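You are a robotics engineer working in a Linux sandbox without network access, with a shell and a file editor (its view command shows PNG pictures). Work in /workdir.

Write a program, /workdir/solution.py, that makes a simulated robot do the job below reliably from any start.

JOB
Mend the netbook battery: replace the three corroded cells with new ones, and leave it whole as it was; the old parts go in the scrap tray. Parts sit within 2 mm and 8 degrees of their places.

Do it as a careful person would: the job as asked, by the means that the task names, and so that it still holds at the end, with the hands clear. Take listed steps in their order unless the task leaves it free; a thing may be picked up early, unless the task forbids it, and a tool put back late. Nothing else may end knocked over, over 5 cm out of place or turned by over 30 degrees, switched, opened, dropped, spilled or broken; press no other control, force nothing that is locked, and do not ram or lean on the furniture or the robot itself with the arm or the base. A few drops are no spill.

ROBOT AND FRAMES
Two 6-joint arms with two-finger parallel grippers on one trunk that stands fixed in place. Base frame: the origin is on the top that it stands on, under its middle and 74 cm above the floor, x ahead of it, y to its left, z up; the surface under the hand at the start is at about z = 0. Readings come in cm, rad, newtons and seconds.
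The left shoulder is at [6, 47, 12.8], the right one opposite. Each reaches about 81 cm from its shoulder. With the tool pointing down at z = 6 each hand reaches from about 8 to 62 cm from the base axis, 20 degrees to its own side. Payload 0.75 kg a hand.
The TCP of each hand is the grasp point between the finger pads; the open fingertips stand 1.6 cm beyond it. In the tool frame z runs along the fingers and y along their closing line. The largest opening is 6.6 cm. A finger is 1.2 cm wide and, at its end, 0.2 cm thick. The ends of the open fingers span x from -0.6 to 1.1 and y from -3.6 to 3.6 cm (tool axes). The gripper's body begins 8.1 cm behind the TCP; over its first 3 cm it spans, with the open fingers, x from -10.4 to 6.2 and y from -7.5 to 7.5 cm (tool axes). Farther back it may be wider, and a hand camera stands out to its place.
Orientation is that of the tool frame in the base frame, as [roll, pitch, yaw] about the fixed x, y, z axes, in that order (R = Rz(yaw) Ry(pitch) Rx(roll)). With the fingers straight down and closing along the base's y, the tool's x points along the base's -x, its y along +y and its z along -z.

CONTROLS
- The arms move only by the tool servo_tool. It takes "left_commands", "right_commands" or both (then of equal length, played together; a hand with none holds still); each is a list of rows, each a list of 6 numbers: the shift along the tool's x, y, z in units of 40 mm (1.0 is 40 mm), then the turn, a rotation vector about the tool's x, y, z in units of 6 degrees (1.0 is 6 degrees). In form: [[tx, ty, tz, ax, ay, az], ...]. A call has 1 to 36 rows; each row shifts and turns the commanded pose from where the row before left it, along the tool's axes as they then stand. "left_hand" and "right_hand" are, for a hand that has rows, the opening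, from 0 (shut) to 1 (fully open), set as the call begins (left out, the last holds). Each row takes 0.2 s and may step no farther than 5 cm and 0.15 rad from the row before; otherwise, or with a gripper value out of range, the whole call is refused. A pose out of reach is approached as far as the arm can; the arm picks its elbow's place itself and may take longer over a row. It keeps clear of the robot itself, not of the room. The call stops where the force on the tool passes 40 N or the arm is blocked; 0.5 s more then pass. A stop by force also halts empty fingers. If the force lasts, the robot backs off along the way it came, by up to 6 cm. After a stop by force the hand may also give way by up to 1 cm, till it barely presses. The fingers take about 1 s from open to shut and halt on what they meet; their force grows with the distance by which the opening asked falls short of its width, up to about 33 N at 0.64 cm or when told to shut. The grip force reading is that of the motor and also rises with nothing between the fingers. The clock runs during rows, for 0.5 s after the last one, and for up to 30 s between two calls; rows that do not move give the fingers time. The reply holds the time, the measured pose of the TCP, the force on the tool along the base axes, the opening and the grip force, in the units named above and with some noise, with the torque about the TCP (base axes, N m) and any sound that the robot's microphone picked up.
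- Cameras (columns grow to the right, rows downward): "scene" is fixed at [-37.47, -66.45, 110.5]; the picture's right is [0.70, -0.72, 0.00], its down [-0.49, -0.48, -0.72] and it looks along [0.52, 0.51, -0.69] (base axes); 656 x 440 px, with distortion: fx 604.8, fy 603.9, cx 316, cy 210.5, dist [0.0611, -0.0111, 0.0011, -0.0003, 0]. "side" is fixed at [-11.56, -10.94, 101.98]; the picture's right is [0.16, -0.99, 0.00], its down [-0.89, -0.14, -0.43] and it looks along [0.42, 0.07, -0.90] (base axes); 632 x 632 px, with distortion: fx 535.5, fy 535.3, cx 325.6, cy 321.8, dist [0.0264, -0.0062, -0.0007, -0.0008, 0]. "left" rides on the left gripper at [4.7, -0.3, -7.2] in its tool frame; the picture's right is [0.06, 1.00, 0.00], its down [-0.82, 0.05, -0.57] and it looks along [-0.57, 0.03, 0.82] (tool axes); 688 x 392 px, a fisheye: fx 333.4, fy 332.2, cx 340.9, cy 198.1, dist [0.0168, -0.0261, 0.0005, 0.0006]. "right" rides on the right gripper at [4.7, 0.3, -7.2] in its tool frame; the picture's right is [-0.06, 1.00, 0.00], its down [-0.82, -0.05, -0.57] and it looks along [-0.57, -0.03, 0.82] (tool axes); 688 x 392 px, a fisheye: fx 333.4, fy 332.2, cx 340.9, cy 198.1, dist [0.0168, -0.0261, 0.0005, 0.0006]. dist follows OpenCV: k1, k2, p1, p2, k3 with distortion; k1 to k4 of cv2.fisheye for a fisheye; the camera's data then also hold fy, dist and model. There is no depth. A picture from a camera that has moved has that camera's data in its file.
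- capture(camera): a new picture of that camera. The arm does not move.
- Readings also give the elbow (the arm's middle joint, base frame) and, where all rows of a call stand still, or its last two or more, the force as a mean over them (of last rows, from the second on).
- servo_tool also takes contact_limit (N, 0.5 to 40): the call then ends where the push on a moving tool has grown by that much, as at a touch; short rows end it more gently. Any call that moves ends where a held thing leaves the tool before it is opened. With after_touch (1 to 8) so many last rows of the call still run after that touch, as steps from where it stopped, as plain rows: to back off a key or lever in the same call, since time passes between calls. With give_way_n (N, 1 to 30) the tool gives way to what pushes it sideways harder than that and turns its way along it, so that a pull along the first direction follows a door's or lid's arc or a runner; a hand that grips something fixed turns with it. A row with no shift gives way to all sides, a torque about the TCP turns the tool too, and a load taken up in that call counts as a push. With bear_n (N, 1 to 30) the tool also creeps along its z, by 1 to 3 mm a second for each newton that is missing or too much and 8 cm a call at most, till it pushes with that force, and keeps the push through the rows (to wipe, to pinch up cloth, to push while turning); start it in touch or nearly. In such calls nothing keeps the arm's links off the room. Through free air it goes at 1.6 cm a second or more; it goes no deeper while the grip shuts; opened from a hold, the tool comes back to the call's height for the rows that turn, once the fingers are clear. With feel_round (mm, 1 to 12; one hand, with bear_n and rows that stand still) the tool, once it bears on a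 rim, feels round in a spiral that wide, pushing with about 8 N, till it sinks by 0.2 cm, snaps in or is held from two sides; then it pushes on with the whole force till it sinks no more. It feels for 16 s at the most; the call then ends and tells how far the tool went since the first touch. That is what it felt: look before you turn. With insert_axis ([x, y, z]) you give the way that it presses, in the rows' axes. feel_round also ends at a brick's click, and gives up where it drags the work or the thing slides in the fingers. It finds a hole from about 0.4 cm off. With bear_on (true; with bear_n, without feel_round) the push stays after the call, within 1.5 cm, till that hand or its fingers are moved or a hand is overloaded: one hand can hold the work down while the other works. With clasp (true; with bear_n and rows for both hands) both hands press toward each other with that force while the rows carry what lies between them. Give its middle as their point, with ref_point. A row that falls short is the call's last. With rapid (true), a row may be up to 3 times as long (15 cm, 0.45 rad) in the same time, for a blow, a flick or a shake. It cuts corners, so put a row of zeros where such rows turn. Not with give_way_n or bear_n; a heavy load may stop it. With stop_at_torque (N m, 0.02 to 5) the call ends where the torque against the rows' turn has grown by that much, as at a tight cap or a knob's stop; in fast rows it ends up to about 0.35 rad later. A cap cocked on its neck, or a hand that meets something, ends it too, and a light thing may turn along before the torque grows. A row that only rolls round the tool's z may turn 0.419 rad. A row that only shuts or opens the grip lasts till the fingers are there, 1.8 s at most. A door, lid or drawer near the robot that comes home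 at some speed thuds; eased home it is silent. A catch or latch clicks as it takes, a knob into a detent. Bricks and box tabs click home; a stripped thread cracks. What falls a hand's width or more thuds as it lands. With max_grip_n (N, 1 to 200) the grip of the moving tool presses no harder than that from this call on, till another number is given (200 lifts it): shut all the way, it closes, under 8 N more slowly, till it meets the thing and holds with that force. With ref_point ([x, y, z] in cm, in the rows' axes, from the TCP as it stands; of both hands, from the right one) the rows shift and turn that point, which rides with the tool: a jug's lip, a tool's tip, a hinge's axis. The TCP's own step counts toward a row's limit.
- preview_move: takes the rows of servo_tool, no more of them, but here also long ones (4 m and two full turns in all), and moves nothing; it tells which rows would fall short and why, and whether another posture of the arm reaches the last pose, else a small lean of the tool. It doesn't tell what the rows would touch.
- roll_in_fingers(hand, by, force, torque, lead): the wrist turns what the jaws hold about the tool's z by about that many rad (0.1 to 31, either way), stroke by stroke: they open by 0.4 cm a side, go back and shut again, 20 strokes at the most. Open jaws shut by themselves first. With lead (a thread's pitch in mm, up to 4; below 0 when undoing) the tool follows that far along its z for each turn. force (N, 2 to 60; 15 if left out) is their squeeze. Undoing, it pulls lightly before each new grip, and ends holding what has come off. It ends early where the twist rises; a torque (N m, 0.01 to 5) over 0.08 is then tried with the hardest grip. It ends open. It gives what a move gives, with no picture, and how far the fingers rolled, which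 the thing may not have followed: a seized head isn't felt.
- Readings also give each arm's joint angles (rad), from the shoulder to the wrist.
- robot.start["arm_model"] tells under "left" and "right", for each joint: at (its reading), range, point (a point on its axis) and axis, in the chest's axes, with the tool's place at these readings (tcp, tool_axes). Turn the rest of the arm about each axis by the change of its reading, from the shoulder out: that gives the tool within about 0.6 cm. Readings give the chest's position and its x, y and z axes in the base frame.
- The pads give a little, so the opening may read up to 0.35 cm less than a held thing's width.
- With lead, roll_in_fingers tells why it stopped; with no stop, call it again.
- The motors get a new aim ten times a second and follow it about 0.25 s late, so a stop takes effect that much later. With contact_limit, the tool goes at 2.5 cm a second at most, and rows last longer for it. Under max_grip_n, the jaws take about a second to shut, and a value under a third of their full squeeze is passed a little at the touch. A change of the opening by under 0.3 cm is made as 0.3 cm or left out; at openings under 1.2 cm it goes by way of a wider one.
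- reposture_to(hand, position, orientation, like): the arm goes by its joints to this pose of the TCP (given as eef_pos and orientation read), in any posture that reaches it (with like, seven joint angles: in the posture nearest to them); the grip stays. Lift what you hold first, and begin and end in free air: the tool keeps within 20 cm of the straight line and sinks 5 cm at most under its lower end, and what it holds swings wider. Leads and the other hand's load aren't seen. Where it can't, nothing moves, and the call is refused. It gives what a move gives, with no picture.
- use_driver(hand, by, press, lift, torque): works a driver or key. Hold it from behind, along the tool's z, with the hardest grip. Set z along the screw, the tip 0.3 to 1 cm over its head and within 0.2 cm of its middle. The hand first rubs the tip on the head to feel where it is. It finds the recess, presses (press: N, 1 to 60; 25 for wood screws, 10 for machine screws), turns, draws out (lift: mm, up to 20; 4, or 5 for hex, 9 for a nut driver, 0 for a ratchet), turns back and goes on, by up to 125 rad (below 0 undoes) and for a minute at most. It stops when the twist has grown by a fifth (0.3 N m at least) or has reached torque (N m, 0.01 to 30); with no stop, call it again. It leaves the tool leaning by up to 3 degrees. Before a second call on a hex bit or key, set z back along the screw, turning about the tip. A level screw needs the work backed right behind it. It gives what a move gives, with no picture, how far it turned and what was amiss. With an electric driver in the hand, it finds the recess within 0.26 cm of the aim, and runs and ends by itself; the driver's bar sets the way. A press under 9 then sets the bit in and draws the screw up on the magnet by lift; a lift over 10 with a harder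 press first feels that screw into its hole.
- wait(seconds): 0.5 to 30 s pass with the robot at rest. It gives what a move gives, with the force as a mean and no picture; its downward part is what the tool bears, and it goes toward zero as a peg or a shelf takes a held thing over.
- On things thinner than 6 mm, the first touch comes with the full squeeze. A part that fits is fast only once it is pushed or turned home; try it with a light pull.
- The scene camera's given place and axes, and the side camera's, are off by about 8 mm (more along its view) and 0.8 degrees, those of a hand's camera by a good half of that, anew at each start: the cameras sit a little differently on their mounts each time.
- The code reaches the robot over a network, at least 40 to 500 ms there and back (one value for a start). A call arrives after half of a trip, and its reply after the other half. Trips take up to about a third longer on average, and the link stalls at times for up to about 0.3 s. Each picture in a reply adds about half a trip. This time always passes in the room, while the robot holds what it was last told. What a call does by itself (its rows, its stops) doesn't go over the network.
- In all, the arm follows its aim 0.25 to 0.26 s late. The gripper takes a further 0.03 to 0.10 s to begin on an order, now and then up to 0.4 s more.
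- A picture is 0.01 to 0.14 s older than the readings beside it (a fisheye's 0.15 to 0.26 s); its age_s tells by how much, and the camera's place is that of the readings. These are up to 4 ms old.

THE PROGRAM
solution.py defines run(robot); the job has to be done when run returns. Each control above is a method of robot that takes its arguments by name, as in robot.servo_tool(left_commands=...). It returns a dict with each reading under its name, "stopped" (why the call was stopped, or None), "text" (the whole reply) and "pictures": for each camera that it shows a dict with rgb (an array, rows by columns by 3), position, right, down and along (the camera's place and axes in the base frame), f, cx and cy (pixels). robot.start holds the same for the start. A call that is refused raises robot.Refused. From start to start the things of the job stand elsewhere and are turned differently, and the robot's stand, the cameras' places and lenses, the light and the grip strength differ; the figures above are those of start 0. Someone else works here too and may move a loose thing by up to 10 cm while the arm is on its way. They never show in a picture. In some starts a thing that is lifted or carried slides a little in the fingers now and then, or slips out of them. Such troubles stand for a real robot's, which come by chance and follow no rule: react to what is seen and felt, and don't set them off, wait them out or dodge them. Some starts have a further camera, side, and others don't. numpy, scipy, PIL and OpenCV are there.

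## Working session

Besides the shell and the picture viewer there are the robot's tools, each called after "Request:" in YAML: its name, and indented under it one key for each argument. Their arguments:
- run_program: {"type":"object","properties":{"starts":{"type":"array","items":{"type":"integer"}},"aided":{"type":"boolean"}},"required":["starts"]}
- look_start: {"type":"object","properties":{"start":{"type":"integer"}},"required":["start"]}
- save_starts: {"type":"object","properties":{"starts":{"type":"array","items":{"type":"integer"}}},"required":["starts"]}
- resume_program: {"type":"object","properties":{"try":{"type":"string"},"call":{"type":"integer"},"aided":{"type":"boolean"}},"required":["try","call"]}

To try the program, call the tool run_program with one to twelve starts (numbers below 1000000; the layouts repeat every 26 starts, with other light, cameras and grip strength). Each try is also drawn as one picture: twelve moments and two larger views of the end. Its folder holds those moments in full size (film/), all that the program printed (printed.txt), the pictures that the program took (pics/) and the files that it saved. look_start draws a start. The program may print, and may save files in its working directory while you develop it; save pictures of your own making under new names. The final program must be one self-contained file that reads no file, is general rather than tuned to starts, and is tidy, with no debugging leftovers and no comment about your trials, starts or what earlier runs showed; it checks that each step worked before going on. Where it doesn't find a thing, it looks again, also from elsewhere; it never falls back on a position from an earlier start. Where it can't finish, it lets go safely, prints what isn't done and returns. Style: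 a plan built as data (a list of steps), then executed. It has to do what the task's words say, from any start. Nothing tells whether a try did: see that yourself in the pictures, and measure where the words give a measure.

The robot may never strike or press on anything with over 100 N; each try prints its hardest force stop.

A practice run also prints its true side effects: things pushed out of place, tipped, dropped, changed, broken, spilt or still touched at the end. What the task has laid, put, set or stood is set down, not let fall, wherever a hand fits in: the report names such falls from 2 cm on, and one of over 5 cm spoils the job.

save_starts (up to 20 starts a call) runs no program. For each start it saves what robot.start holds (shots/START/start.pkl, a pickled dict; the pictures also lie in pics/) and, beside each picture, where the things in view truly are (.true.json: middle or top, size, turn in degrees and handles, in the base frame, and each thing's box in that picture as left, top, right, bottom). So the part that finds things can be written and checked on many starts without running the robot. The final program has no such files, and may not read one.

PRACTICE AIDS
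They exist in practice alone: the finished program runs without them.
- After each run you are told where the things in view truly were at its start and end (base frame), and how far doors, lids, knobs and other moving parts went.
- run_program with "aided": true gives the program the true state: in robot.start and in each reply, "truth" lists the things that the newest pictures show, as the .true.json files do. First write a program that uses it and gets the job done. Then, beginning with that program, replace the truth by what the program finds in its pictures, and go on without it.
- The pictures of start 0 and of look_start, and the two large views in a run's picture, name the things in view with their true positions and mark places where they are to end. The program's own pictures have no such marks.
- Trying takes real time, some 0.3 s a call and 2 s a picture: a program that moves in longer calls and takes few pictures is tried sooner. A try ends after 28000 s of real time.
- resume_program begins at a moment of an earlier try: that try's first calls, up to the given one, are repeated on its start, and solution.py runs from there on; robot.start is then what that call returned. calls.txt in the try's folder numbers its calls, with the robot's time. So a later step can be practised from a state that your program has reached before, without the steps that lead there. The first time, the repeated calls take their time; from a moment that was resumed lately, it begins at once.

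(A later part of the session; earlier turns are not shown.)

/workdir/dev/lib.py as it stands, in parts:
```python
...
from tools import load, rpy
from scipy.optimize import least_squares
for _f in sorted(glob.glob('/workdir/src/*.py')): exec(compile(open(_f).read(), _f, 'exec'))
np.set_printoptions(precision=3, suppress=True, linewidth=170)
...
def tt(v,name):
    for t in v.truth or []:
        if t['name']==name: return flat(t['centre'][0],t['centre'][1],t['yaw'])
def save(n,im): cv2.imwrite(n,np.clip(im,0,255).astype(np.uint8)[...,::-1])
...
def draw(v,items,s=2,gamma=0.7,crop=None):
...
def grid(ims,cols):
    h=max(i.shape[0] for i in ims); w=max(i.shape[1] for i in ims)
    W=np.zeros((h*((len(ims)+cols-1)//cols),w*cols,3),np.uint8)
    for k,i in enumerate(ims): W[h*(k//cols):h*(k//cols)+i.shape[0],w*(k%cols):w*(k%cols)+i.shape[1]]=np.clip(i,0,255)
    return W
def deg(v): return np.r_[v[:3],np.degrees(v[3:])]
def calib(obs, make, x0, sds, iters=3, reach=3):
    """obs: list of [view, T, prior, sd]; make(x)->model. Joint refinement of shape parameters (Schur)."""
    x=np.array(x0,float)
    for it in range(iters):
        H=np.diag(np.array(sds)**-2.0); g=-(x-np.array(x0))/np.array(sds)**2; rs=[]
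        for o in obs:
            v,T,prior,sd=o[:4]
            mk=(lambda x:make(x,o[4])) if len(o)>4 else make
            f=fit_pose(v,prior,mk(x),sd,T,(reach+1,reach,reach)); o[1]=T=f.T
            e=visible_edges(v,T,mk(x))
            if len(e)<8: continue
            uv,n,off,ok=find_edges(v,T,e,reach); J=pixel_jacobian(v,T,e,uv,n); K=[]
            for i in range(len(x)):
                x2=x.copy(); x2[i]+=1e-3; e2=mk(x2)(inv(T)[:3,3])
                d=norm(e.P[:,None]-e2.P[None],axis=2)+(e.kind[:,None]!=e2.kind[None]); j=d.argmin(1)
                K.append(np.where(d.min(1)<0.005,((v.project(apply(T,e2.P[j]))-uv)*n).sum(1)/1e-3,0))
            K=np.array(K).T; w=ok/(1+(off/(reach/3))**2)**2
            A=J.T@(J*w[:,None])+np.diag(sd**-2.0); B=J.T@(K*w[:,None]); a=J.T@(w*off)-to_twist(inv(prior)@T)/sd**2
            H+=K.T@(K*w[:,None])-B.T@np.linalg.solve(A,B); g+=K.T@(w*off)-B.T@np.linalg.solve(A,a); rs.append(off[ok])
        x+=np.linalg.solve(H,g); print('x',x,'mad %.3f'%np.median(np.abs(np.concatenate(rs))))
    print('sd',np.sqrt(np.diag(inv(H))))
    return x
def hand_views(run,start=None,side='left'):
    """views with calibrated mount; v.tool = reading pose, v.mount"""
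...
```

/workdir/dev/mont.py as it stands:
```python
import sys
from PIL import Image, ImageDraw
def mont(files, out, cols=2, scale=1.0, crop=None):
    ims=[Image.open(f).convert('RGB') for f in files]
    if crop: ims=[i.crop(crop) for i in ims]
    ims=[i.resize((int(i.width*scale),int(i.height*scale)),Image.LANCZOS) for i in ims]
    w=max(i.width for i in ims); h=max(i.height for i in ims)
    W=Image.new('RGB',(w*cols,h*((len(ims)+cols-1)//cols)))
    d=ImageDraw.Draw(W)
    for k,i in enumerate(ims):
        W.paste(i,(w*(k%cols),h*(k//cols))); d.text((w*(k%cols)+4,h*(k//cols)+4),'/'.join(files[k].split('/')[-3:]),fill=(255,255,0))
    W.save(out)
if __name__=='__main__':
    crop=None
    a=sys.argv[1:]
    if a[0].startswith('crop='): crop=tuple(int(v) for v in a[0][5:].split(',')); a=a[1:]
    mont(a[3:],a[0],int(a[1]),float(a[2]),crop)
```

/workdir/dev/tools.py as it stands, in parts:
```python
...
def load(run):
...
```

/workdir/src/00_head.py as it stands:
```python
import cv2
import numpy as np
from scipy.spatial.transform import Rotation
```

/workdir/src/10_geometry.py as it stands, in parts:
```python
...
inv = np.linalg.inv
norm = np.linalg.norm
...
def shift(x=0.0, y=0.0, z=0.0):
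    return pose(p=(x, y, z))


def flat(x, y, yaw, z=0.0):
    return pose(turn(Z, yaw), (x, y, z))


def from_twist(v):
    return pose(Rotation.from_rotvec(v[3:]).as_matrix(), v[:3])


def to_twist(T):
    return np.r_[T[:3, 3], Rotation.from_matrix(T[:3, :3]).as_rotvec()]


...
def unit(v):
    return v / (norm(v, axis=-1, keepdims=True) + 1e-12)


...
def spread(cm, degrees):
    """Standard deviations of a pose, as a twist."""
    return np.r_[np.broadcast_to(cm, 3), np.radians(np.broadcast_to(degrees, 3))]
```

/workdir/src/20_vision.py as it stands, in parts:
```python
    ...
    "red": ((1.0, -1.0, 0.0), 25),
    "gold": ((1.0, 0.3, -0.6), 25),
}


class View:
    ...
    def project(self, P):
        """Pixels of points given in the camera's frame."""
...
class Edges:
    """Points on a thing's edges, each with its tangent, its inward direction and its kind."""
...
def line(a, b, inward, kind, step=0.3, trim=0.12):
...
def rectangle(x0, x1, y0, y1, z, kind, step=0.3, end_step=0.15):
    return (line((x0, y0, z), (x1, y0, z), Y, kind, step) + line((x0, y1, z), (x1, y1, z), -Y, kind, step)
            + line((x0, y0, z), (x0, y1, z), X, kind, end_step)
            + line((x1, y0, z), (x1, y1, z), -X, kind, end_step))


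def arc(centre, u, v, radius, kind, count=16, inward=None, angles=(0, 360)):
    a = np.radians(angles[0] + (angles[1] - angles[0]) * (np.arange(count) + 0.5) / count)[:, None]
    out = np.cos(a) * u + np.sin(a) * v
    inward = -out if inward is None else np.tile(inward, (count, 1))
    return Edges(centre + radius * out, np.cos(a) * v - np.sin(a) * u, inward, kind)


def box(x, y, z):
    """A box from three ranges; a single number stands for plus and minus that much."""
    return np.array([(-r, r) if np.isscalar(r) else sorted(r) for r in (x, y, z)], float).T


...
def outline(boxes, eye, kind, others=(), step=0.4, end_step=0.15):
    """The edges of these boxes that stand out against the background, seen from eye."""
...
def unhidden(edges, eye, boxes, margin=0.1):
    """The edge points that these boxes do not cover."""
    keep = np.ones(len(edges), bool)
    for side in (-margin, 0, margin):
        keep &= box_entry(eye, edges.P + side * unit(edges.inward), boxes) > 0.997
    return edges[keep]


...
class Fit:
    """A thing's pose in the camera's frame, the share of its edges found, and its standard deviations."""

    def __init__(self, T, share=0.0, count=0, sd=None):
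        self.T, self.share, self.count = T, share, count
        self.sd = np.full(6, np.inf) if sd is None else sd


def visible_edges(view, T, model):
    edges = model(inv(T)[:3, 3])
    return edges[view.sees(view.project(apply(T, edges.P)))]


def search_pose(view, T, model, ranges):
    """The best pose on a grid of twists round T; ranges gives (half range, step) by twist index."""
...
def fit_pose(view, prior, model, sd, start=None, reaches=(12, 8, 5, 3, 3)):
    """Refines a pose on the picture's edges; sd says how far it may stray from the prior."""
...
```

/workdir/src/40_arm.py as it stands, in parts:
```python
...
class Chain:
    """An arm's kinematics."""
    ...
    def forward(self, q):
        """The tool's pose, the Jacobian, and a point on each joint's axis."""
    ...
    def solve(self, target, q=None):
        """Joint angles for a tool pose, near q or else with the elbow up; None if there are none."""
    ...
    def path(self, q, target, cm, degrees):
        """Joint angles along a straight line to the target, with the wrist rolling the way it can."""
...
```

```bash
cd /workdir; python3 - <<'E'
import sys; sys.path.insert(0,'dev')
from lib import *
out=pickle.load(open('dev/err.pkl','rb'))
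am,ch,C,rows=out[21]
for r in rows[-12:]: print(deg(to_twist(inv(C)@r[1]@r[2]@r[3])),'%.2f'%r[5], r[1][:3,3])
L=load('runs/012_start21')
for i,(n,kw,r) in enumerate(L):
    if r.get('truth') and i>36: print(i,[(t['centre'],t['yaw']) for t in r['truth'] if t['name']=='battery case'],r['pictures']['left'].get('age_s'))
E
```

```text
[ 0.297 -0.562  0.441 -0.852 -1.862  1.795] 0.96 [25.547 25.641  9.37 ]
[ 0.439 -0.519  0.114 -1.12  -1.814  0.624] 1.00 [30.051 23.415 10.257]
[ 0.517 -0.944 -0.123 -0.809 -2.041  0.515] 1.00 [29.463 18.185 17.074]
[ 0.066 -0.642  0.031 -1.001 -1.558  1.846] 0.95 [30.642 10.743  6.138]
[ 0.006  0.109  0.011 -1.049 -1.645  2.043] 0.95 [30.649 10.843  6.414]
[ 0.569 -0.422  0.099 -1.028 -1.509  1.716] 0.96 [30.552 10.709  6.518]
[-0.168 -0.496  0.078 -0.962 -1.607  1.992] 0.96 [30.587 10.825  6.319]
[ 0.067 -0.476 -0.17  -1.02  -1.601  1.91 ] 0.95 [30.557 10.926  6.133]
[ 0.    -0.398  0.152 -1.216 -1.277  1.335] 0.95 [30.592 10.715  6.448]
[ 0.076 -0.507  0.121 -0.701 -1.637  2.327] 0.95 [30.634 10.88   6.331]
[ 0.027 -0.677  0.169 -1.009 -1.578  1.9  ] 0.95 [30.603 10.747  6.349]
[ 0.048 -0.201  0.11  -0.954 -1.64   1.893] 0.95 [30.586 10.785  6.398]
37 [([30.6, 18.0, 1.4], -90.0)] 0.204Traceback (most recent call last):
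  File "<stdin>", line 8, in <module>
KeyError: 'left'
```

```bash
cd /workdir; cat > dev/t9.py <<'E'
from lib import *
V=hand_views('runs/010_start0',0)
def z(v,c,s,g=0.45):
    im=(255*np.clip(v.rgb/200,0,1)**g).astype(np.uint8)[c[1]:c[3],c[0]:c[2]]
    return cv2.resize(im,None,fx=s,fy=s,interpolation=cv2.INTER_CUBIC)
print([ (i,v.i) for i,v in enumerate(V)])
save('view/a.png',grid([z(V[21],(250,0,450,330),2.2),z(V[27],(250,60,450,390),2.2),z(V[22],(250,0,450,330),2.2)],3))
save('view/b.png',grid([z(V[25],(40,60,660,220),2.1),z(V[23],(40,60,660,220),2.1)],1))
E
python3 dev/t9.py
```

```text
[(0, 0), (1, 4), (2, 8), (3, 10), (4, 12), (5, 14), (6, 16), (7, 22), (8, 25), (9, 28), (10, 30), (11, 33), (12, 41), (13, 45), (14, 47), (15, 50), (16, 58), (17, 62), (18, 64), (19, 67), (20, 75), (21, 78), (22, 81), (23, 84), (24, 87), (25, 90), (26, 93), (27, 96)]
```

View /workdir/view/a.png

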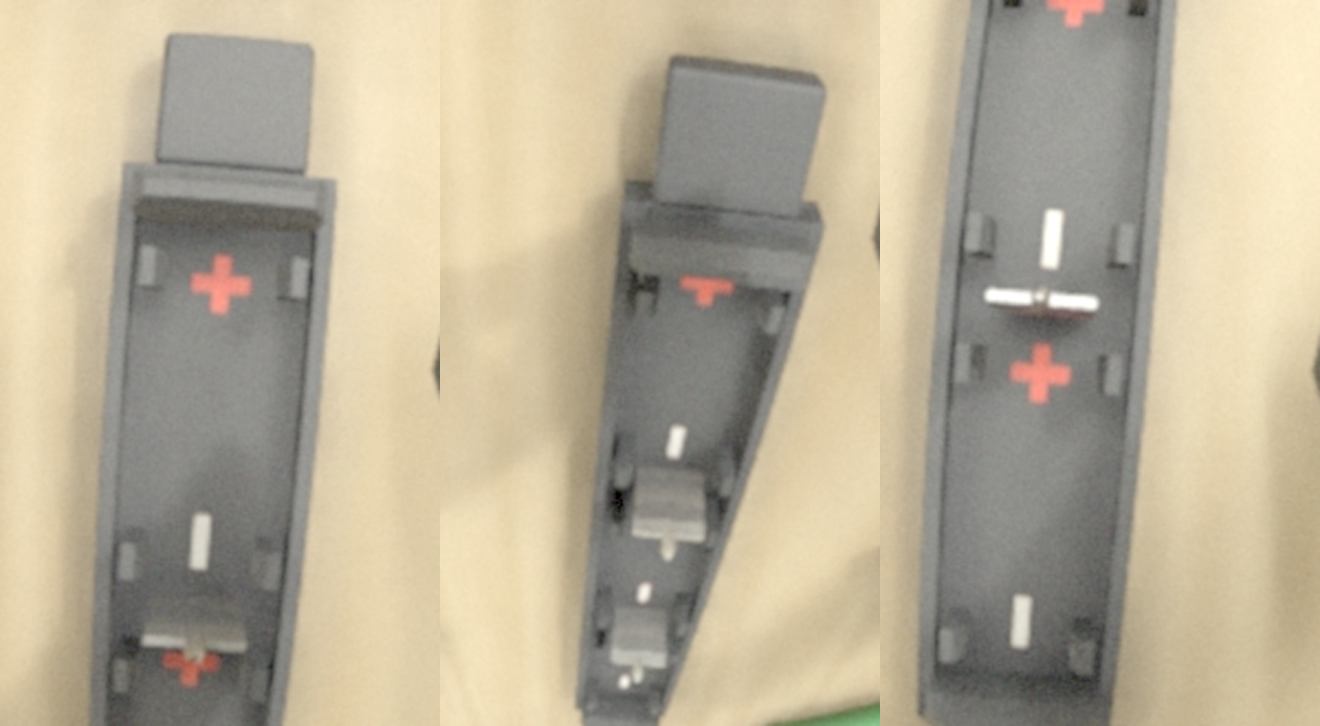

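View /workdir/view/b.png

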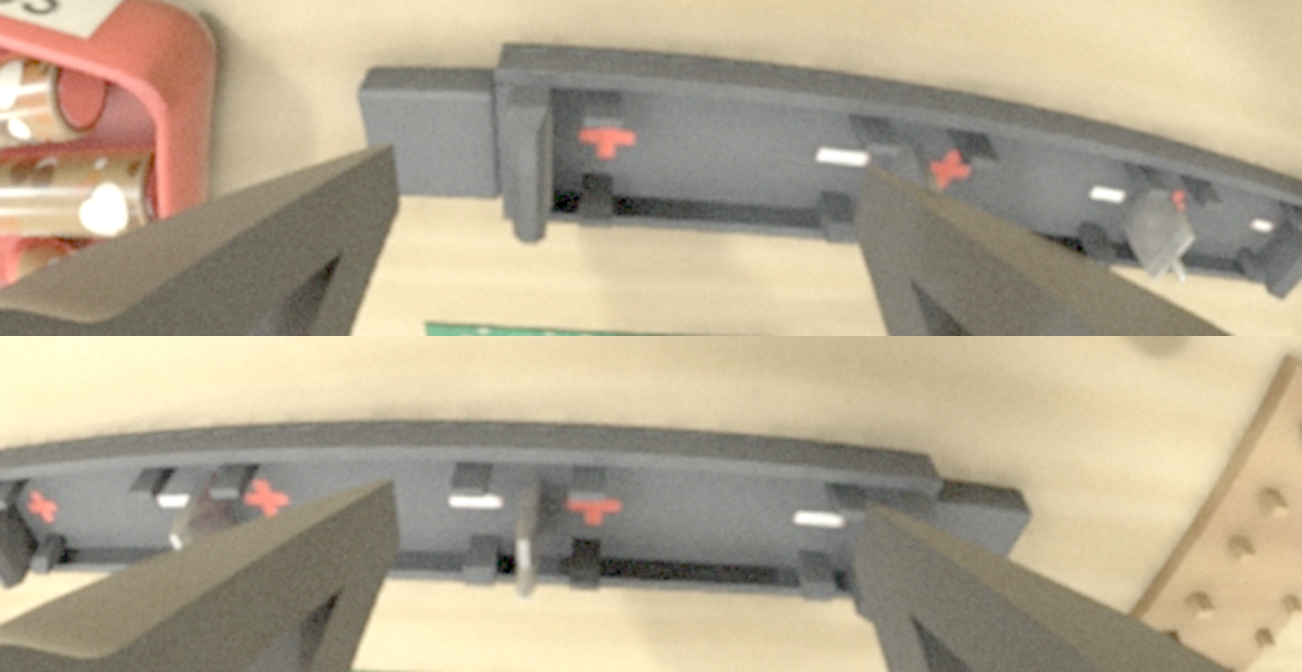

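```bash
cd /workdir; python3 - <<'E'
s=open('/workdir/src/20_vision.py').read()
s=s.replace('''    """A thing's pose in the camera's frame, the share of its edges found, and its standard deviations."""

    def __init__(self, T, share=0.0, count=0, sd=None):
        self.T, self.share, self.count = T, share, count
        self.sd = np.full(6, np.inf) if sd is None else sd
''','''    """A thing's pose in the camera's frame, the share of its edges found, and the pose's covariance."""

    def __init__(self, T, share=0.0, count=0, cov=np.eye(6)):
        self.T, self.share, self.count, self.cov = T, share, count, cov
        self.sd = np.sqrt(np.diag(cov))
''').replace("np.sqrt(np.diag(inv(H))))","inv(H))")
open('/workdir/src/20_vision.py','w').write(s)
s=open('/workdir/src/00_head.py').read()
s=s.replace("from scipy.spatial","from scipy.optimize import least_squares\nfrom scipy.spatial")
open('/workdir/src/00_head.py','w').write(s)
E
cat > dev/t10.py <<'E'
from lib import *
B=[box(11.1,1.777,(0,3.4)),box((11,13.63),1.29,(0,.87)),box((-13.63,-11),1.29,(0,.87))]
pack=lambda eye: outline(B,eye,'dark')+rectangle(-6.09,6.09,-1.325,1.325,3.4,'white')
import os
if not os.path.exists('dev/err2.pkl'):
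  out={}
  for s in (3,8,14):
    V=hand_views(f'runs/012_start{s}'); C=tt(V[1],'battery case'); rows=[]
    for v in V[1:]:
        P=inv(v.T)@C
        T=search_pose(v,P,pack,{0:(3,.2),1:(3,.1),5:(.12,.01)})
        f=fit_pose(v,P,pack,spread(1.5,4),T)
        rows.append((v.q,v.tool,v.mount,f.T,f.cov,f.share))
    out[s]=(V[0].start['arm_model'],V[0].start['chest position'],C,rows)
  pickle.dump(out,open('dev/err2.pkl','wb'))
out=pickle.load(open('dev/err2.pkl','rb'))
for s,(am,ch,Cc,rows) in out.items():
    C=Chain(am['left'],np.array(ch)); print([i for i,r in enumerate(rows) if r[5]<.9])
    Q=[C.solve(r[1],r[0]) for r in rows]
    W=[np.linalg.cholesky(inv(r[4]+np.diag(spread(.03,.08)**2))).T for r in rows]
    def res(x,idx,full=False):
        R=[]
        for i in idx:
            cam=C.forward(Q[i]+x[:6])[0]@from_twist(x[6:12])@rows[i][2]
            e=to_twist(inv(Cc@flat(*x[12:15]))@cam@rows[i][3])
            R.append(deg(e) if full else W[i]@e)
        return np.array(R)
    good=[i for i,r in enumerate(rows) if r[5]>.9]
    for idx in (good,[1],[1,9],[1,2,9,13],[0,2,6,9,13],[1,2,4,9,12,15]):
      for ms in ((.1,.3),):
        sds=np.r_[np.radians([1,1,1,3,3,3]),spread(*ms),5,5,10]
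        r=least_squares(lambda x:np.r_[res(x*sds,idx).ravel(),x],np.zeros(15)); x=r.x*sds
        E=res(x,good,True)
        print(s,len(idx),'off',np.degrees(x[:6]).round(1),'D',deg(x[6:12]).round(2),'pack',x[12:].round(1),'rms',np.sqrt((E**2).mean(0)).round(2),'chi %.2f'%res(x,idx).std())
E
python3 dev/t10.py
```

```text
[2]
3 28 off [ 0.   0.3  0.2 -1.9  3.  -3.1] D [-0.06  0.03 -0.09  0.24 -0.14  0.03] pack [-0.4 -0.8  0.6] rms [0.08 0.09 0.09 0.86 0.37 0.1 ] chi 2.27
3 1 off [ 0.   0.2  0.2 -2.7  2.3 -0.2] D [ 0.   -0.   -0.   -0.   -0.04  0.  ] pack [-0.3 -0.6  3.4] rms [0.26 0.41 0.13 1.55 0.55 0.35] chi 0.03
3 2 off [ 0.   0.4 -0.1 -1.9  3.  -2.2] D [-0.12 -0.02 -0.01  0.2  -0.31  0.02] pack [-0.3 -0.6  1.5] rms [0.12 0.13 0.11 0.92 0.34 0.12] chi 0.69
3 4 off [-0.   4.4 -1.9 -3.1  2.2 -6.3] D [ 0.66  0.41 -1.44 -1.7  -1.09  0.06] pack [-0.7  0.3 -3.3] rms [0.84 0.3  0.33 1.66 2.37 0.33] chi 9.65
3 5 off [-0.   2.2 -3.1 -3.3  4.2 -5.2] D [ 0.28  0.21  0.34 -0.34 -0.81  0.05] pack [-0.4  0.5 -2. ] rms [0.58 0.22 0.2  1.26 1.3  0.27] chi 11.18
3 6 off [-0.   3.4 -2.  -2.9  3.  -8.9] D [ 0.37  0.9  -0.89 -0.7  -0.5   0.09] pack [-0.7  0.2 -5.4] rms [0.71 0.29 0.21 0.98 1.52 0.25] chi 9.50
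[]
8 29 off [-0.   0.2 -0.   1.1  0.1 -1.1] D [-0.04 -0.    0.12  0.33 -0.53  0.01] pack [ 0.3 -0.1 -0.1] rms [0.05 0.05 0.06 0.44 0.21 0.08] chi 1.17
8 1 off [ 0.   0.2  0.2  0.1 -0.2 -0.1] D [-0.   -0.    0.    0.    0.01  0.  ] pack [0.  0.  0.6] rms [0.19 0.14 0.12 0.57 0.75 0.19] chi 0.01
8 2 off [-0.   0.3  0.1  0.6 -0.5 -0.9] D [-0.05  0.   -0.01  0.21 -0.3   0.01] pack [0.3 0.2 0. ] rms [0.11 0.12 0.07 0.44 0.36 0.2 ] chi 0.83
8 4 off [-0.   0.3 -0.1  1.1  0.  -0.8] D [-0.05 -0.03  0.09  0.23 -0.49  0.01] pack [ 0.4 -0.1  0.2] rms [0.05 0.06 0.06 0.47 0.22 0.08] chi 0.79
8 5 off [-0.   0.4 -0.3  1.2  0.4 -1.2] D [-0.03 -0.01  0.16  0.25 -0.52  0.01] pack [ 0.4 -0.1 -0.1] rms [0.05 0.05 0.06 0.54 0.2  0.11] chi 0.98
8 6 off [-0.   0.3  0.1  1.1 -0.1 -1.1] D [-0.06  0.03  0.04  0.35 -0.49  0.01] pack [ 0.3 -0.1 -0. ] rms [0.06 0.07 0.06 0.44 0.25 0.09] chi 1.21
[]
14 29 off [-0.  -0.  -0.2  3.8  0.6  1.9] D [ 0.02  0.07  0.12 -0.1  -0.57 -0.02] pack [ 0.9 -0.7 -1. ] rms [0.05 0.04 0.07 0.34 0.22 0.09] chi 1.18
14 1 off [-0.  -0.1 -0.   3.5  1.1  1.2] D [ 0.   -0.   -0.   -0.03  0.02 -0.01] pack [ 0.6 -0.6 -1.8] rms [0.09 0.29 0.08 0.58 0.73 0.12] chi 0.10
14 2 off [-0.  -0.1 -0.1  3.3  0.1  2.7] D [ 0.01  0.04  0.    0.08 -0.13 -0.03] pack [ 0.8 -0.4 -0.2] rms [0.08 0.07 0.11 0.82 0.48 0.18] chi 0.73
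14 4 off [-0.  -0.1 -0.1  3.7  0.3  2.3] D [ 0.03  0.08  0.07 -0.04 -0.46 -0.02] pack [ 0.9 -0.7 -0.6] rms [0.06 0.05 0.07 0.4  0.25 0.12] chi 1.03
14 5 off [-0.   0.1 -0.3  3.7  0.5  1.7] D [ 0.03  0.11  0.04 -0.15 -0.45 -0.02] pack [ 0.9 -0.6 -1.2] rms [0.06 0.05 0.07 0.37 0.27 0.09] chi 1.15
14 6 off [-0.  -0.1  0.1  3.8  0.3  1.6] D [ 0.02  0.14  0.05 -0.15 -0.55 -0.02] pack [ 0.8 -0.7 -1.2] rms [0.06 0.05 0.08 0.35 0.22 0.12] chi 1.25
```

```bash
cd /workdir; cat > dev/t11.py <<'E'
from lib import *
import lib
def make(x):
    hx,hy,ex,ey,ez,lx0,lx1,ly0,ly1,lz=x
    B=[box(hx,hy,(0,3.4)),box((hx-.1,ex),ey,(0,ez)),box((-ex,-hx+.1),ey,(0,ez))]
    return lambda eye: outline(B,eye,'dark')+rectangle(lx0,lx1,ly0,ly1,lz,'white')
out=pickle.load(open('dev/err2.pkl','rb'))
for s in (3,8,14):
    V=hand_views(f'runs/012_start{s}')[1:21]; rows=out[s][3]
    obs=[[v,r[3],r[3],spread(1,3)] for v,r in zip(V,rows) if r[5]>.9]
    x=[11.1,1.8,13.6,1.3,.85,-6.1,6.1,-1.33,1.33,3.4]
    x=calib(obs,make,x,[.003,.1,.3,.3,.3,.3,.3,.3,.3,.1],3,3)
E
python3 dev/t11.py | grep -v '^sd' | awk 'NR%3==0'
```

```text
x [11.1    1.781 13.576  1.275  0.951 -6.04   6.06  -1.324  1.325  3.509] mad 0.109
x [11.1    1.789 13.585  1.283  0.925 -6.039  6.031 -1.315  1.319  3.504] mad 0.094
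x [11.1    1.789 13.59   1.285  0.912 -6.03   6.02  -1.314  1.312  3.503] mad 0.090
```

```bash
cd /workdir; sed -i 's/B=\[box(hx,hy,(0,3.4))/B=[box(hx,hy,(0,lz-.02))/' dev/t11.py; python3 dev/t11.py | grep -v '^sd' | awk 'NR%3==0'
```

```text
x [11.1    1.768 13.555  1.263  0.989 -6.056  6.1   -1.328  1.328  3.448] mad 0.124
x [11.1    1.777 13.579  1.274  0.952 -6.059  6.054 -1.316  1.323  3.46 ] mad 0.115
x [11.1    1.776 13.583  1.275  0.928 -6.051  6.045 -1.317  1.315  3.443] mad 0.114
```

```bash
cd /workdir; cat > dev/t12.py <<'E'
from lib import *
V=hand_views('runs/010_start0',0)
def plus(cx,a,w,z):
    e=Edges()
    for u,v in ((X,Y),(-X,Y),(Y,X),(-Y,X)):
        c=np.array([cx,0,z]); e+=line(c+a*u-w*v,c+a*u+w*v,-u,'red',0.1,0.07)
        for s in (-1,1): e+=line(c+w*u+s*w*v,c+a*u+s*w*v,-s*v,'red',0.1,0.07)
    return e
def make(x):
    hy,hz,ex,ey,ez,wx,wy,wz,fz,px,pa,pw,mx,ma,mw,pitch=x
    B=[box(11.1,hy,(0,hz))]+[box((s*11,s*ex),ey,(0,ez)) for s in (-1,1)]+[box((s*10.35,s*wx),wy,(0,wz)) for s in (-1,1)]
    D=[box((s*3.45-.15,s*3.45+.15),.85,(0,2.2)) for s in (-1,1)]
    walls=[box(11.1,(s*1.0,s*1.8),(0,1)) for s in (-1,1)]
    marks=Edges()
    for k in (-1,0,1):
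        marks+=plus(k*pitch+px,pa,pw,fz)+rectangle(k*pitch-mx-ma,k*pitch-mx+ma,-mw,mw,fz,'white',0.15,0.1)
    return lambda eye: outline(B,eye,'dark',D)+unhidden(marks,eye,B[3:]+D+walls)
x=[1.79,.95,13.59,1.285,.87,10.8,1.45,2.1,.3,2.3,.5,.13,2.3,.5,.13,6.9]
obs=[]
C=flat(26.1,18,-95)
for v in V[20:28]:
    P=inv(v.T)@C
    T=search_pose(v,P,make(x),{0:(2,.15),1:(2,.1),5:(.08,.01)})
    f=fit_pose(v,P,make(x),spread(1,3),T); obs.append([v,f.T,P,spread(1,3)])
sds=[.3]*15+[.1]
x=calib(obs,make,x,sds,4,5); x=calib(obs,make,x,sds,3,3)
for o in obs:
    f=fit_pose(o[0],o[2],make(x),o[3],o[1]); print(deg(to_twist(inv(C)@o[0].T@f.T)),'%.2f'%f.share,f.count,deg(f.sd))
save('view/a.png',grid([draw(o[0],[(o[1],make(x))],1.8,crop=(220,0,470,392)) for o in (obs[1],obs[2],obs[7])],3))
E
python3 dev/t12.py | tail -11
```

```text
x [ 1.797  0.841 13.57   1.267  0.822 10.788  1.522  1.756  0.256  2.28   0.493  0.147  2.276  0.507  0.146  6.912] mad 0.109
x [ 1.797  0.841 13.57   1.266  0.822 10.789  1.522  1.755  0.256  2.28   0.493  0.147  2.276  0.507  0.146  6.912] mad 0.112
sd [0.004 0.026 0.014 0.007 0.02  0.027 0.018 0.03  0.015 0.011 0.004 0.003 0.014 0.005 0.003 0.008]
[-0.236  0.053  0.446 -1.218 -1.631  3.593] 1.00 178 [0.009 0.012 0.025 1.384 0.334 0.061]
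[-0.253 -0.216  0.309 -1.518 -1.519  3.476] 1.00 190 [0.009 0.012 0.034 1.194 0.268 0.069]
[-0.155  0.417  0.637 -0.956 -1.731  3.625] 0.98 184 [0.009 0.011 0.031 1.109 0.198 0.069]
[-0.558 -0.315  0.018 -1.918 -1.24   3.205] 0.94 264 [0.01  0.013 0.012 0.427 0.081 0.081]
[-0.592 -0.597 -0.106 -2.116 -1.103  3.074] 0.97 282 [0.011 0.011 0.01  0.422 0.068 0.066]
[-0.609 -0.856 -0.2   -2.302 -0.978  2.921] 0.95 253 [0.009 0.015 0.015 0.495 0.098 0.09 ]
[-0.091 -0.658  0.151 -1.692 -1.73   2.934] 0.98 197 [0.025 0.011 0.032 1.078 0.135 0.051]
[-0.069 -0.897 -0.027 -1.286 -1.554  2.561] 0.99 246 [0.022 0.008 0.026 1.236 0.181 0.057]
```

```bash
cd /workdir; cat > dev/t13.py <<'E'
from lib import *
V=hand_views('runs/010_start0',0); V9=hand_views('runs/009_start0',0)
def make(x):
    hx,hy,bx,by,bz,ro,ri,px,th=x   # board frame: z=0 at the plate's top
    K=[box(bx,by,(0,bz))]; Pl=[box(hx,hy,(-th,0))]
    rings=Edges()
    for s in (-1,1):
        rings+=arc(np.array([s*px,0,0]),X,Y,ro,'gold',20)
    return lambda eye: unhidden(outline(Pl,eye,'green')+rings,eye,K)+outline(K,eye,'white',step=0.2,end_step=0.12)
x=[8,.9,1.5,.7,.9,.45,.22,3.45,.15]
obs=[]
for v in V[:8]+V9[2:]:
    C=None
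    for t in v.truth:
        if 'board' in t['name']: C=flat(t['centre'][0],t['centre'][1],t['yaw'],t['foot_top_z'][0]+.15)
    if C is None: continue
    P=inv(v.T)@C
    T=search_pose(v,P,make(x),{0:(1.5,.1),1:(1.5,.1),2:(.6,.2),5:(.08,.02)})
    f=fit_pose(v,P,make(x),spread(1,3),T); obs.append([v,f.T,P,spread(1,3)])
sds=[.3]*7+[.002,.1]
x=calib(obs,make,x,sds,4,5); x=calib(obs,make,x,sds,3,3)
for o in obs:
    f=fit_pose(o[0],o[2],make(x),o[3],o[1]); print(deg(to_twist(inv(o[2])@f.T)),'%.2f'%f.share,f.count,deg(f.sd))
save('view/a.png',grid([draw(o[0],[(o[1],make(x))],2,crop=(260,0,430,340)) for o in (obs[1],obs[3],obs[6],obs[7])],4))
E
python3 dev/t13.py | tail -19
```

```text
x [7.909 0.903 1.502 0.708 0.769 0.459 0.22  3.45  0.14 ] mad 0.166
x [7.91  0.903 1.502 0.708 0.769 0.459 0.22  3.45  0.14 ] mad 0.166
sd [0.014 0.002 0.004 0.002 0.01  0.002 0.3   0.002 0.012]
[ 0.086 -0.752  0.175 -1.833 -1.721  2.364] 0.90 173 [0.11  0.01  0.062 1.018 0.365 0.139]
[-0.02  -0.471  0.301 -1.601 -1.597  2.812] 0.98 176 [0.016 0.006 0.041 0.753 0.296 0.104]
[-0.174 -0.328  0.292 -1.47  -1.493  3.033] 0.91 165 [0.013 0.005 0.024 0.586 0.21  0.09 ]
[-0.126 -0.386  0.279 -0.928 -1.557  3.082] 0.95 151 [0.014 0.005 0.026 0.688 0.217 0.084]
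[-0.183 -0.422  0.285 -1.005 -1.334  2.937] 0.95 151 [0.013 0.005 0.026 0.691 0.211 0.087]
[-0.109 -0.343  0.28  -0.565 -1.761  2.582] 0.96 153 [0.013 0.005 0.026 0.685 0.207 0.087]
[-0.075 -0.433  0.236 -1.064 -1.827  2.629] 0.97 154 [0.013 0.005 0.026 0.694 0.213 0.092]
[ 0.047 -0.408  0.267 -1.113 -1.884  2.627] 1.00 166 [0.021 0.007 0.054 0.782 0.344 0.141]
[-0.184  0.175  0.549 -1.533 -1.448  3.38 ] 0.99 183 [0.008 0.006 0.034 0.957 0.314 0.092]
[-0.195 -0.088  0.469 -1.289 -2.286  3.285] 0.89 159 [0.011 0.008 0.023 0.862 0.417 0.116]
[-0.168  0.52   0.771 -0.686 -0.378  3.717] 0.81 83 [0.019 0.022 0.176 1.746 2.038 0.292]
[-0.657 -0.251  0.11  -4.379 -0.919  3.515] 0.92 86 [0.016 0.046 0.035 0.92  0.277 0.372]
[-0.669 -0.401 -0.095 -3.24  -0.858  3.16 ] 0.90 130 [0.008 0.035 0.029 0.83  0.474 0.549]
[-0.603 -0.727 -0.106 -3.992 -1.343  2.367] 0.95 102 [0.012 0.032 0.025 0.926 0.208 0.284]
[-0.084 -0.536  0.236 -1.852 -1.738  2.775] 0.89 177 [0.032 0.007 0.041 0.772 0.239 0.088]
[ 0.079 -0.71   0.169 -1.753 -1.741  2.416] 0.90 174 [0.105 0.01  0.06  1.004 0.347 0.137]
```

View /workdir/view/a.png

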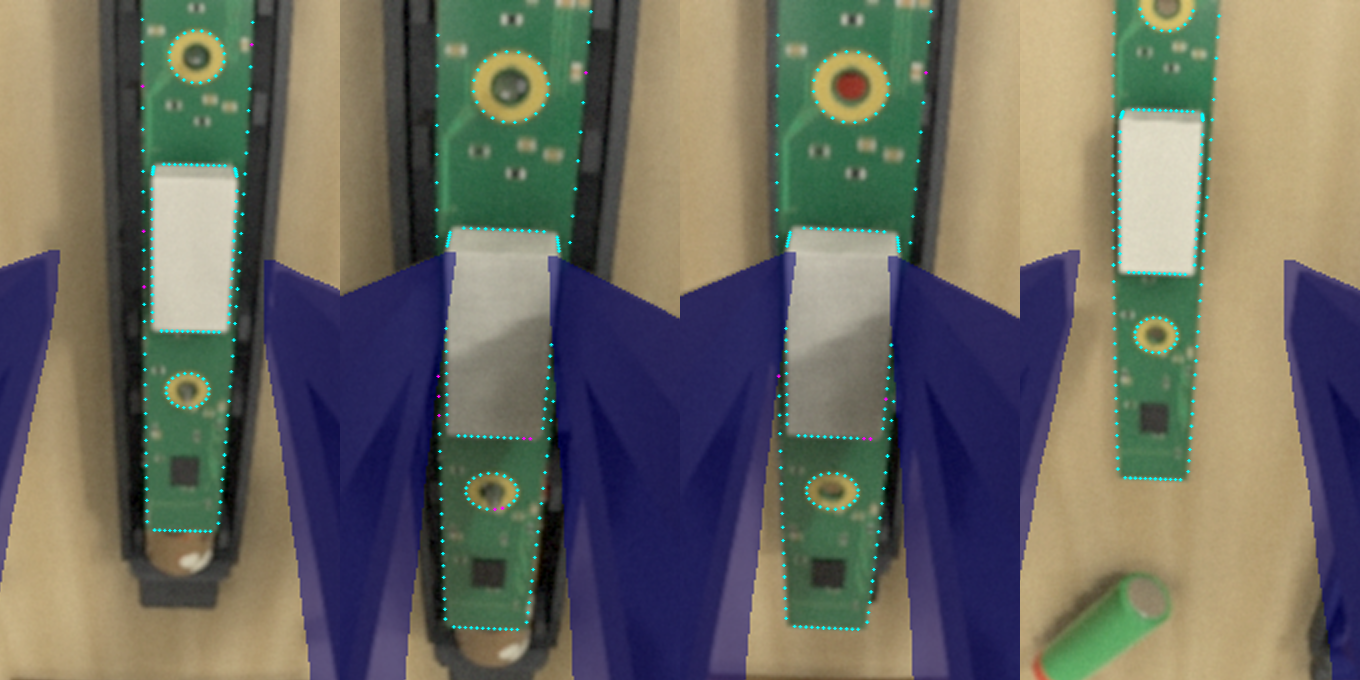

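```bash
cd /workdir; cat > src/30_models.py <<'E'
# ---------------------------------------------------------------- the parts
# Each part's x runs along it, towards the plus end. A cell's origin is its middle, the others' their underside.

CELL_RADIUS, CELL_END, CELL_BAND = 0.9, 3.22, 2.5
CELL_SEATS = [shift(x, 0, 1.18) for x in (6.9, 0.0, -6.9)]
BOARD_SEAT, LID_SEAT = shift(z=2.1), shift(z=0.9)

CELL_BOXES = [box(3.25, CELL_RADIUS, CELL_RADIUS)]
PLATE, BLOCK = box(7.92, 0.9, (0, 0.15)), box(1.5, 0.705, (0.15, 0.93))
LID_BOXES = [box(11.1, 1.79, (0, 2.45))]
EARS = [box((11 * end, 13.58 * end), 1.275, (0, 0.85)) for end in (-1, 1)]
END_WALLS = [box((10.35 * end, 10.79 * end), 1.52, (0, 1.76)) for end in (-1, 1)]
CASE_BOXES = [box(11.1, 1.795, (0, 0.85))] + EARS + END_WALLS
PACK_BOXES = [box(11.1, 1.79, (0, 3.35))] + EARS
DIVIDERS = [box((x - 0.15, x + 0.15), 0.85, (0, 2.2)) for x in (-3.45, 3.45)]
SIDE_WALLS = [box(11.1, (1.0 * side, 1.8 * side), (0, 1.0)) for side in (-1, 1)]


def label(z):
    return rectangle(-6.03, 6.03, -1.317, 1.317, z, "white")


def plus_mark(x, arm=0.495, half=0.147, z=0.26):
    edges, centre = Edges(), np.array([x, 0, z])
    for u, v in ((X, Y), (-X, Y), (Y, X), (-Y, X)):
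        edges += line(centre + arm * u - half * v, centre + arm * u + half * v, -u, "red", 0.1, 0.07)
        for side in (-v, v):
            edges += line(centre + half * (u + side), centre + arm * u + half * side, -side, "red", 0.1, 0.07)
    return edges


def pole_marks(x):
    return plus_mark(x + 2.28) + rectangle(x - 2.785, x - 1.77, -0.146, 0.146, 0.26, "white", 0.15, 0.1)


def pack_model(eye):
    return outline(PACK_BOXES, eye, "dark") + label(3.45)


def lid_model(eye):
    return outline(LID_BOXES, eye, "dark") + label(2.55)


def case_model(filled, board=False):
    """The open case; filled tells for each seat whether a cell lies in it."""
    contents = [b + seat[:3, 3] for seat, full in zip(CELL_SEATS, filled) if full for b in CELL_BOXES]
    contents += DIVIDERS + [b + BOARD_SEAT[:3, 3] for b in (PLATE, BLOCK) if board]
    marks = sum((pole_marks(seat[0, 3]) for seat, full in zip(CELL_SEATS, filled) if not full), Edges())
    return lambda eye: (outline(CASE_BOXES, eye, "dark", contents)
                        + unhidden(marks, eye, contents + END_WALLS + SIDE_WALLS))


def board_model(eye):
    rings = sum((arc(np.array([x, 0, 0.15]), X, Y, 0.46, "gold", 20) for x in (-3.45, 3.45)), Edges())
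    return (unhidden(outline([PLATE], eye, "green") + rings, eye, [BLOCK])
            + outline([BLOCK], eye, "white", step=0.2, end_step=0.12))


def cell_model(wrapper):
    """A cell whose wrapper shows edges of this kind."""

    def model(eye):
        up = unit(eye * (0, 1, 1))
        across = np.cross(up, X)
        limb = np.degrees(np.arccos(min(CELL_RADIUS / norm(eye[1:]), 0.9)))
        edges = arc(CELL_BAND * X, up, across, CELL_RADIUS, "red", 12, X, (20 - limb, limb - 20))
        for angle in np.radians((-limb, limb)):
            out = np.cos(angle) * up + np.sin(angle) * across
            ends = [x * X + CELL_RADIUS * out for x in (-CELL_END, CELL_BAND, CELL_END)]
            edges += line(ends[0], ends[1], -out, wrapper, 0.2) + line(ends[1], ends[2], -out, "red", 0.15)
        for end, kind in ((1, "red"), (-1, wrapper)):
            facing = end * eye[0] > CELL_END
            angles = (limb + 20, 340 - limb) if facing else (20 - limb, limb - 20)
            edges += arc(end * CELL_END * X, up, across, CELL_RADIUS - 0.02, kind, 12, -end * X, angles)
        return edges

    return model
E
python3 - <<'E'
s=open('/workdir/src/20_vision.py').read()
s=s.replace('''    "gold": ((1.0, 0.3, -0.6), 25),
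''','''    "gold": ((1.0, 0.3, -0.6), 25),
    "brown": ((0.0, -1.0, -0.3), 20),
''')
open('/workdir/src/20_vision.py','w').write(s)
E
cat > dev/t14.py <<'E'
from lib import *
import lib
def make(x):
    lib.CELL_RADIUS,lib.CELL_END,lib.CELL_BAND=x
    m=cell_model('green')
    def f(eye):
        lib.CELL_RADIUS,lib.CELL_END,lib.CELL_BAND=x
        return m(eye)
    return f
x=[.9,3.22,2.5]; obs=[]
for s in (8,14,21):
  for v in hand_views(f'runs/012_start{s}')[1:21]:
    for t in v.truth:
        if t['name']!='green cell': continue
        P=inv(v.T)@flat(*t['centre'][:2],t['yaw'],.9)
        if norm(P[:3,3])>22 or len(visible_edges(v,P,make(x)))<75: continue
        T=search_pose(v,P,make(x),{0:(1.5,.1),1:(1.5,.1),5:(.1,.025)})
        sd=spread(.7,(.1,2,4)); f=fit_pose(v,P,make(x),sd,T); obs.append([v,f.T,P,sd])
x=calib(obs,make,x,[.003,.2,.2],3,4)
for o in obs:
    f=fit_pose(o[0],o[2],make(x),o[3],o[1]); print(deg(to_twist(inv(o[2])@f.T)),'%.2f'%f.share,f.count,deg(f.sd))
def crop(o):
    u=o[0].project(o[1][:3,3]); u=np.clip(u,65,o[0].size-65); return (u[0]-65,u[1]-65,u[0]+65,u[1]+65)
save('view/a.png',grid([draw(o[0],[(o[1],make(x))],2.2,crop=crop(o)) for o in obs[::max(1,len(obs)//8)][:8]],4))
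E
python3 dev/t14.py | head -20
```

```text
x [0.899 3.243 2.493] mad 0.142
x [0.899 3.25  2.496] mad 0.121
x [0.899 3.252 2.497] mad 0.118
sd [0.003 0.014 0.013]
[ 0.358 -0.111  0.151  0.    -0.441  0.824] 0.88 92 [0.061 0.023 0.088 0.1   1.068 0.359]
[ 0.442  0.024  0.2    0.015 -0.755  1.135] 0.85 88 [0.075 0.066 0.084 0.1   1.139 0.92 ]
[ 0.203 -0.099 -0.11  -0.001 -0.156  0.789] 0.85 88 [0.099 0.01  0.133 0.1   1.264 0.312]
[-0.158  0.485  0.179 -0.    -0.353 -0.246] 1.00 104 [0.016 0.04  0.06  0.1   1.559 1.059]
[-0.19   0.138 -0.021  0.     0.895  0.613] 0.84 87 [0.064 0.026 0.079 0.1   0.97  0.386]
[-0.072  0.627  0.03  -0.     0.232  0.561] 0.96 80 [0.112 0.132 0.187 0.1   1.589 1.195]
[-0.844 -0.104 -0.308  0.    -1.73  -5.372] 1.00 86 [0.025 0.107 0.14  0.1   1.557 1.23 ]
[ 1.429 -0.799  0.172 -0.     0.367 -2.78 ] 0.79 33 [0.182 0.093 0.236 0.1   1.948 0.978]
[-0.037 -0.887  0.009  0.    -0.597 -4.719] 0.95 63 [0.045 0.056 0.159 0.1   1.875 0.745]
[-0.068 -0.432  0.184  0.001 -1.547 -5.418] 0.97 78 [0.022 0.049 0.072 0.1   1.597 1.13 ]
[ 0.356 -0.931  0.469 -0.029 -1.451 -5.211] 0.88 86 [0.094 0.033 0.113 0.1   1.447 0.485]
[ 0.484 -0.037 -0.17   0.001 -1.819 -5.389] 0.99 103 [0.015 0.031 0.071 0.1   1.632 0.764]
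[ 0.277 -1.079 -0.013  0.001 -1.72  -5.311] 0.91 83 [0.066 0.098 0.126 0.1   1.648 1.362]
[ 0.33   0.41  -0.351  0.     0.581  2.891] 0.91 70 [0.125 0.047 0.134 0.1   1.565 0.665]
[-0.31   0.196 -0.036 -0.     0.664  2.504] 1.00 76 [0.026 0.067 0.108 0.1   1.623 1.062]
[-0.459 -0.119  0.121 -0.     0.602  2.021] 1.00 104 [0.014 0.017 0.057 0.1   0.757 0.314]
```

View /workdir/view/a.png

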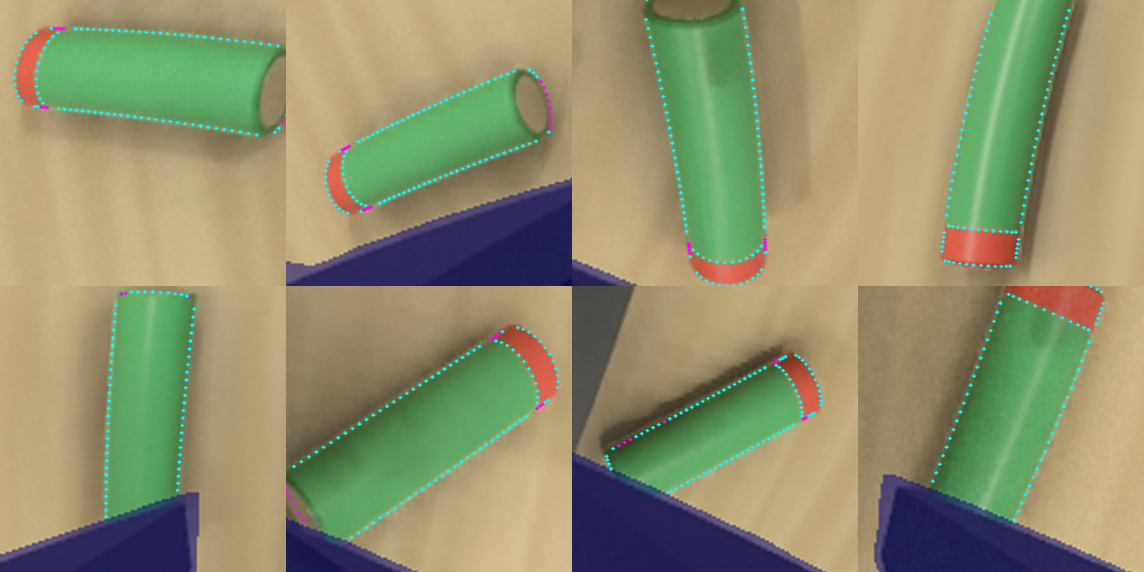

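```bash
cd /workdir; sed -i 's/0.9, 3.22, 2.5/0.9, 3.25, 2.5/' src/30_models.py; python3 dev/mont.py view/a.png 4 0.53 $(for s in 1 2 4 5 6 7 9 10 11 12 13 15 17 19 22 24; do echo shots/$s/pics/000_scene.png; done); python3 - <<'E'
import json,pickle,numpy as np
for s in range(26):
    T={}
    for c in ('scene','side','left','right'):
        for t in json.load(open(f'shots/{s}/pics/000_{c}.true.json'))['things']:
            p=t.get('centre',t.get('top')); T[(t['name'],round(p[0]),round(p[1]))]=t['yaw']
    st=pickle.load(open(f'shots/{s}/start.pkl','rb'))
    f=lambda n:' '.join(f'({k[1]},{k[2]},{v:.0f})' for k,v in T.items() if k[0]==n)
    print(s,f('battery case')[:7],'T',f('scrap tray'),'L',f('battery leaflet'),'R',f('cell rest'),'C',f('green cell'),'| L',np.round(st['left_eef_pos']).astype(int),'R',np.round(st['right_eef_pos']).astype(int))
E
```

```text
0 (26,18, T (26,-6,-118) L (56,9,-94) R (28,42,-90) C (36,27,53) (17,20,-59) (18,31,-153) | L [35 38 27] R [ 40 -47  20]
1 (21,18, T (24,-10,-59) L (49,15,-95) R (25,43,-82) C (26,35,-139) (27,20,59) (12,28,61) | L [31 33 25] R [ 40 -47  20]
2 (31,18, T (22,-6,-67) L  R (33,42,-90) C (38,21,-126) (18,18,-30) (22,27,52) | L [32 46 33] R [ 40 -47  20]
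3 (36,23, T (28,-4,-110) L (64,22,-83) R (38,46,-90) C (47,29,-38) (42,18,72) (46,40,-109) | L [34 39 23] R [ 40 -47  20]
4 (31,18, T (30,-6,-67) L (58,13,-94) R (33,42,-90) C (46,49,-174) (40,18,-104) (23,29,-69) | L [35 40 31] R [ 40 -47  20]
5 (31,18, T (30,-8,-59) L  R (33,42,-90) C (38,23,-83) (24,6,118) (10,24,30) | L [34 47 25] R [ 40 -47  20]
6 (31,18, T (19,4,-96) L (53,6,-85) R (33,42,-90) C (38,29,94) (19,26,-96) (10,32,-112) | L [28 31 32] R [ 40 -47  20]
7 (31,18, T (25,-6,-108) L (56,24,-91) R (33,42,-90) C (13,26,161) (20,14,-10) (39,4,-95) | L [32 46 30] R [29  0 21]
8 (31,23, T (39,-5,-74) L (61,27,-92) R (30,49,-87) C (40,12,-14) (41,50,-47) (38,35,-62) | L [29 30 34] R [ 40 -47  20]
9 (31,18, T (31,-8,-73) L (58,9,-95) R (33,42,-90) C (38,22,91) (34,54,-45) (21,46,-92) | L [38 41 27] R [ 40 -47  20]
10 (36,18, T (41,-9,-96) L  R (38,42,-90) C (50,23,-99) (47,33,164) (43,50,-22) | L [30 35 34] R [ 40 -47  20]
11 (36,18, T (32,-7,-114) L (64,12,-98) R (38,42,-90) C (47,16,-61) (23,22,57) (59,43,-10) | L [31 32 23] R [ 40 -47  20]
12 (31,18, T (32,-8,-115) L  R (33,42,-90) C (44,35,-117) (44,15,133) (40,50,-175) | L [30 44 26] R [ 40 -47  20]
13 (31,18, T (22,-7,-101) L  R (33,42,-90) C (22,46,42) (22,30,-31) (50,34,-162) | L [37 43 30] R [ 40 -47  20]
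14 (36,18, T (42,-9,-76) L (66,21,-90) R (38,42,-90) C (24,37,-159) (46,11,86) (43,25,42) | L [30 29 33] R [29 -1 21]
15 (31,18, T (19,-2,-84) L (56,28,-95) R (32,41,-112) C (18,8,-12) (27,33,-10) (18,32,-161) | L [32 42 31] R [29  1 21]
16 (26,18, T (28,-11,-116) L (56,18,-90) R (28,42,-90) C (33,24,54) (4,27,-2) (40,44,-45) | L [33 48 25] R [ 40 -47  20]
17 (36,28, T (35,0,-76) L  R (38,52,-90) C (46,23,-168) (20,32,137) (45,35,-39) | L [34 46 27] R [ 40 -47  20]
18 (26,23, T (30,0,-106) L (55,31,-95) R (28,46,-90) C (7,31,105) (38,45,-111) (13,23,131) | L [36 41 24] R [ 40 -47  20]
19 (26,28, T (21,3,-59) L (53,38,-94) R (28,52,-90) C (37,42,-106) (12,34,-135) (35,22,14) | L [36 43 32] R [29  1 21]
20 (36,18, T (40,-10,-129) L (66,21,-90) R (38,42,-90) C (43,28,112) (24,32,176) (23,17,109) | L [35 44 24] R [29  0 21]
21 (31,18, T (34,-11,-96) L (57,14,-92) R (33,42,-90) C (11,31,0) (13,21,-161) (38,26,78) | L [28 38 33] R [ 40 -47  20]
22 (31,18, T (25,-8,-114) L  R (33,42,-90) C (46,36,-81) (21,41,-119) (40,12,-90) | L [32 48 26] R [ 40 -47  20]
23 (36,18, T (39,-9,-129) L (62,24,-83) R (38,42,-90) C (49,52,-119) (44,19,159) (28,11,9) | L [33 43 31] R [29  0 21]
24 (31,18, T (34,-11,-67) L (58,31,-81) R (33,42,-90) C (38,26,-163) (15,24,-20) (40,15,143) | L [33 46 28] R [ 40 -47  20]
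25 (31,18, T (35,-11,-130) L (56,21,-87) R (33,42,-90) C (14,33,59) (39,19,-114) (39,32,1) | L [28 44 31] R [ 40 -47  20]
```

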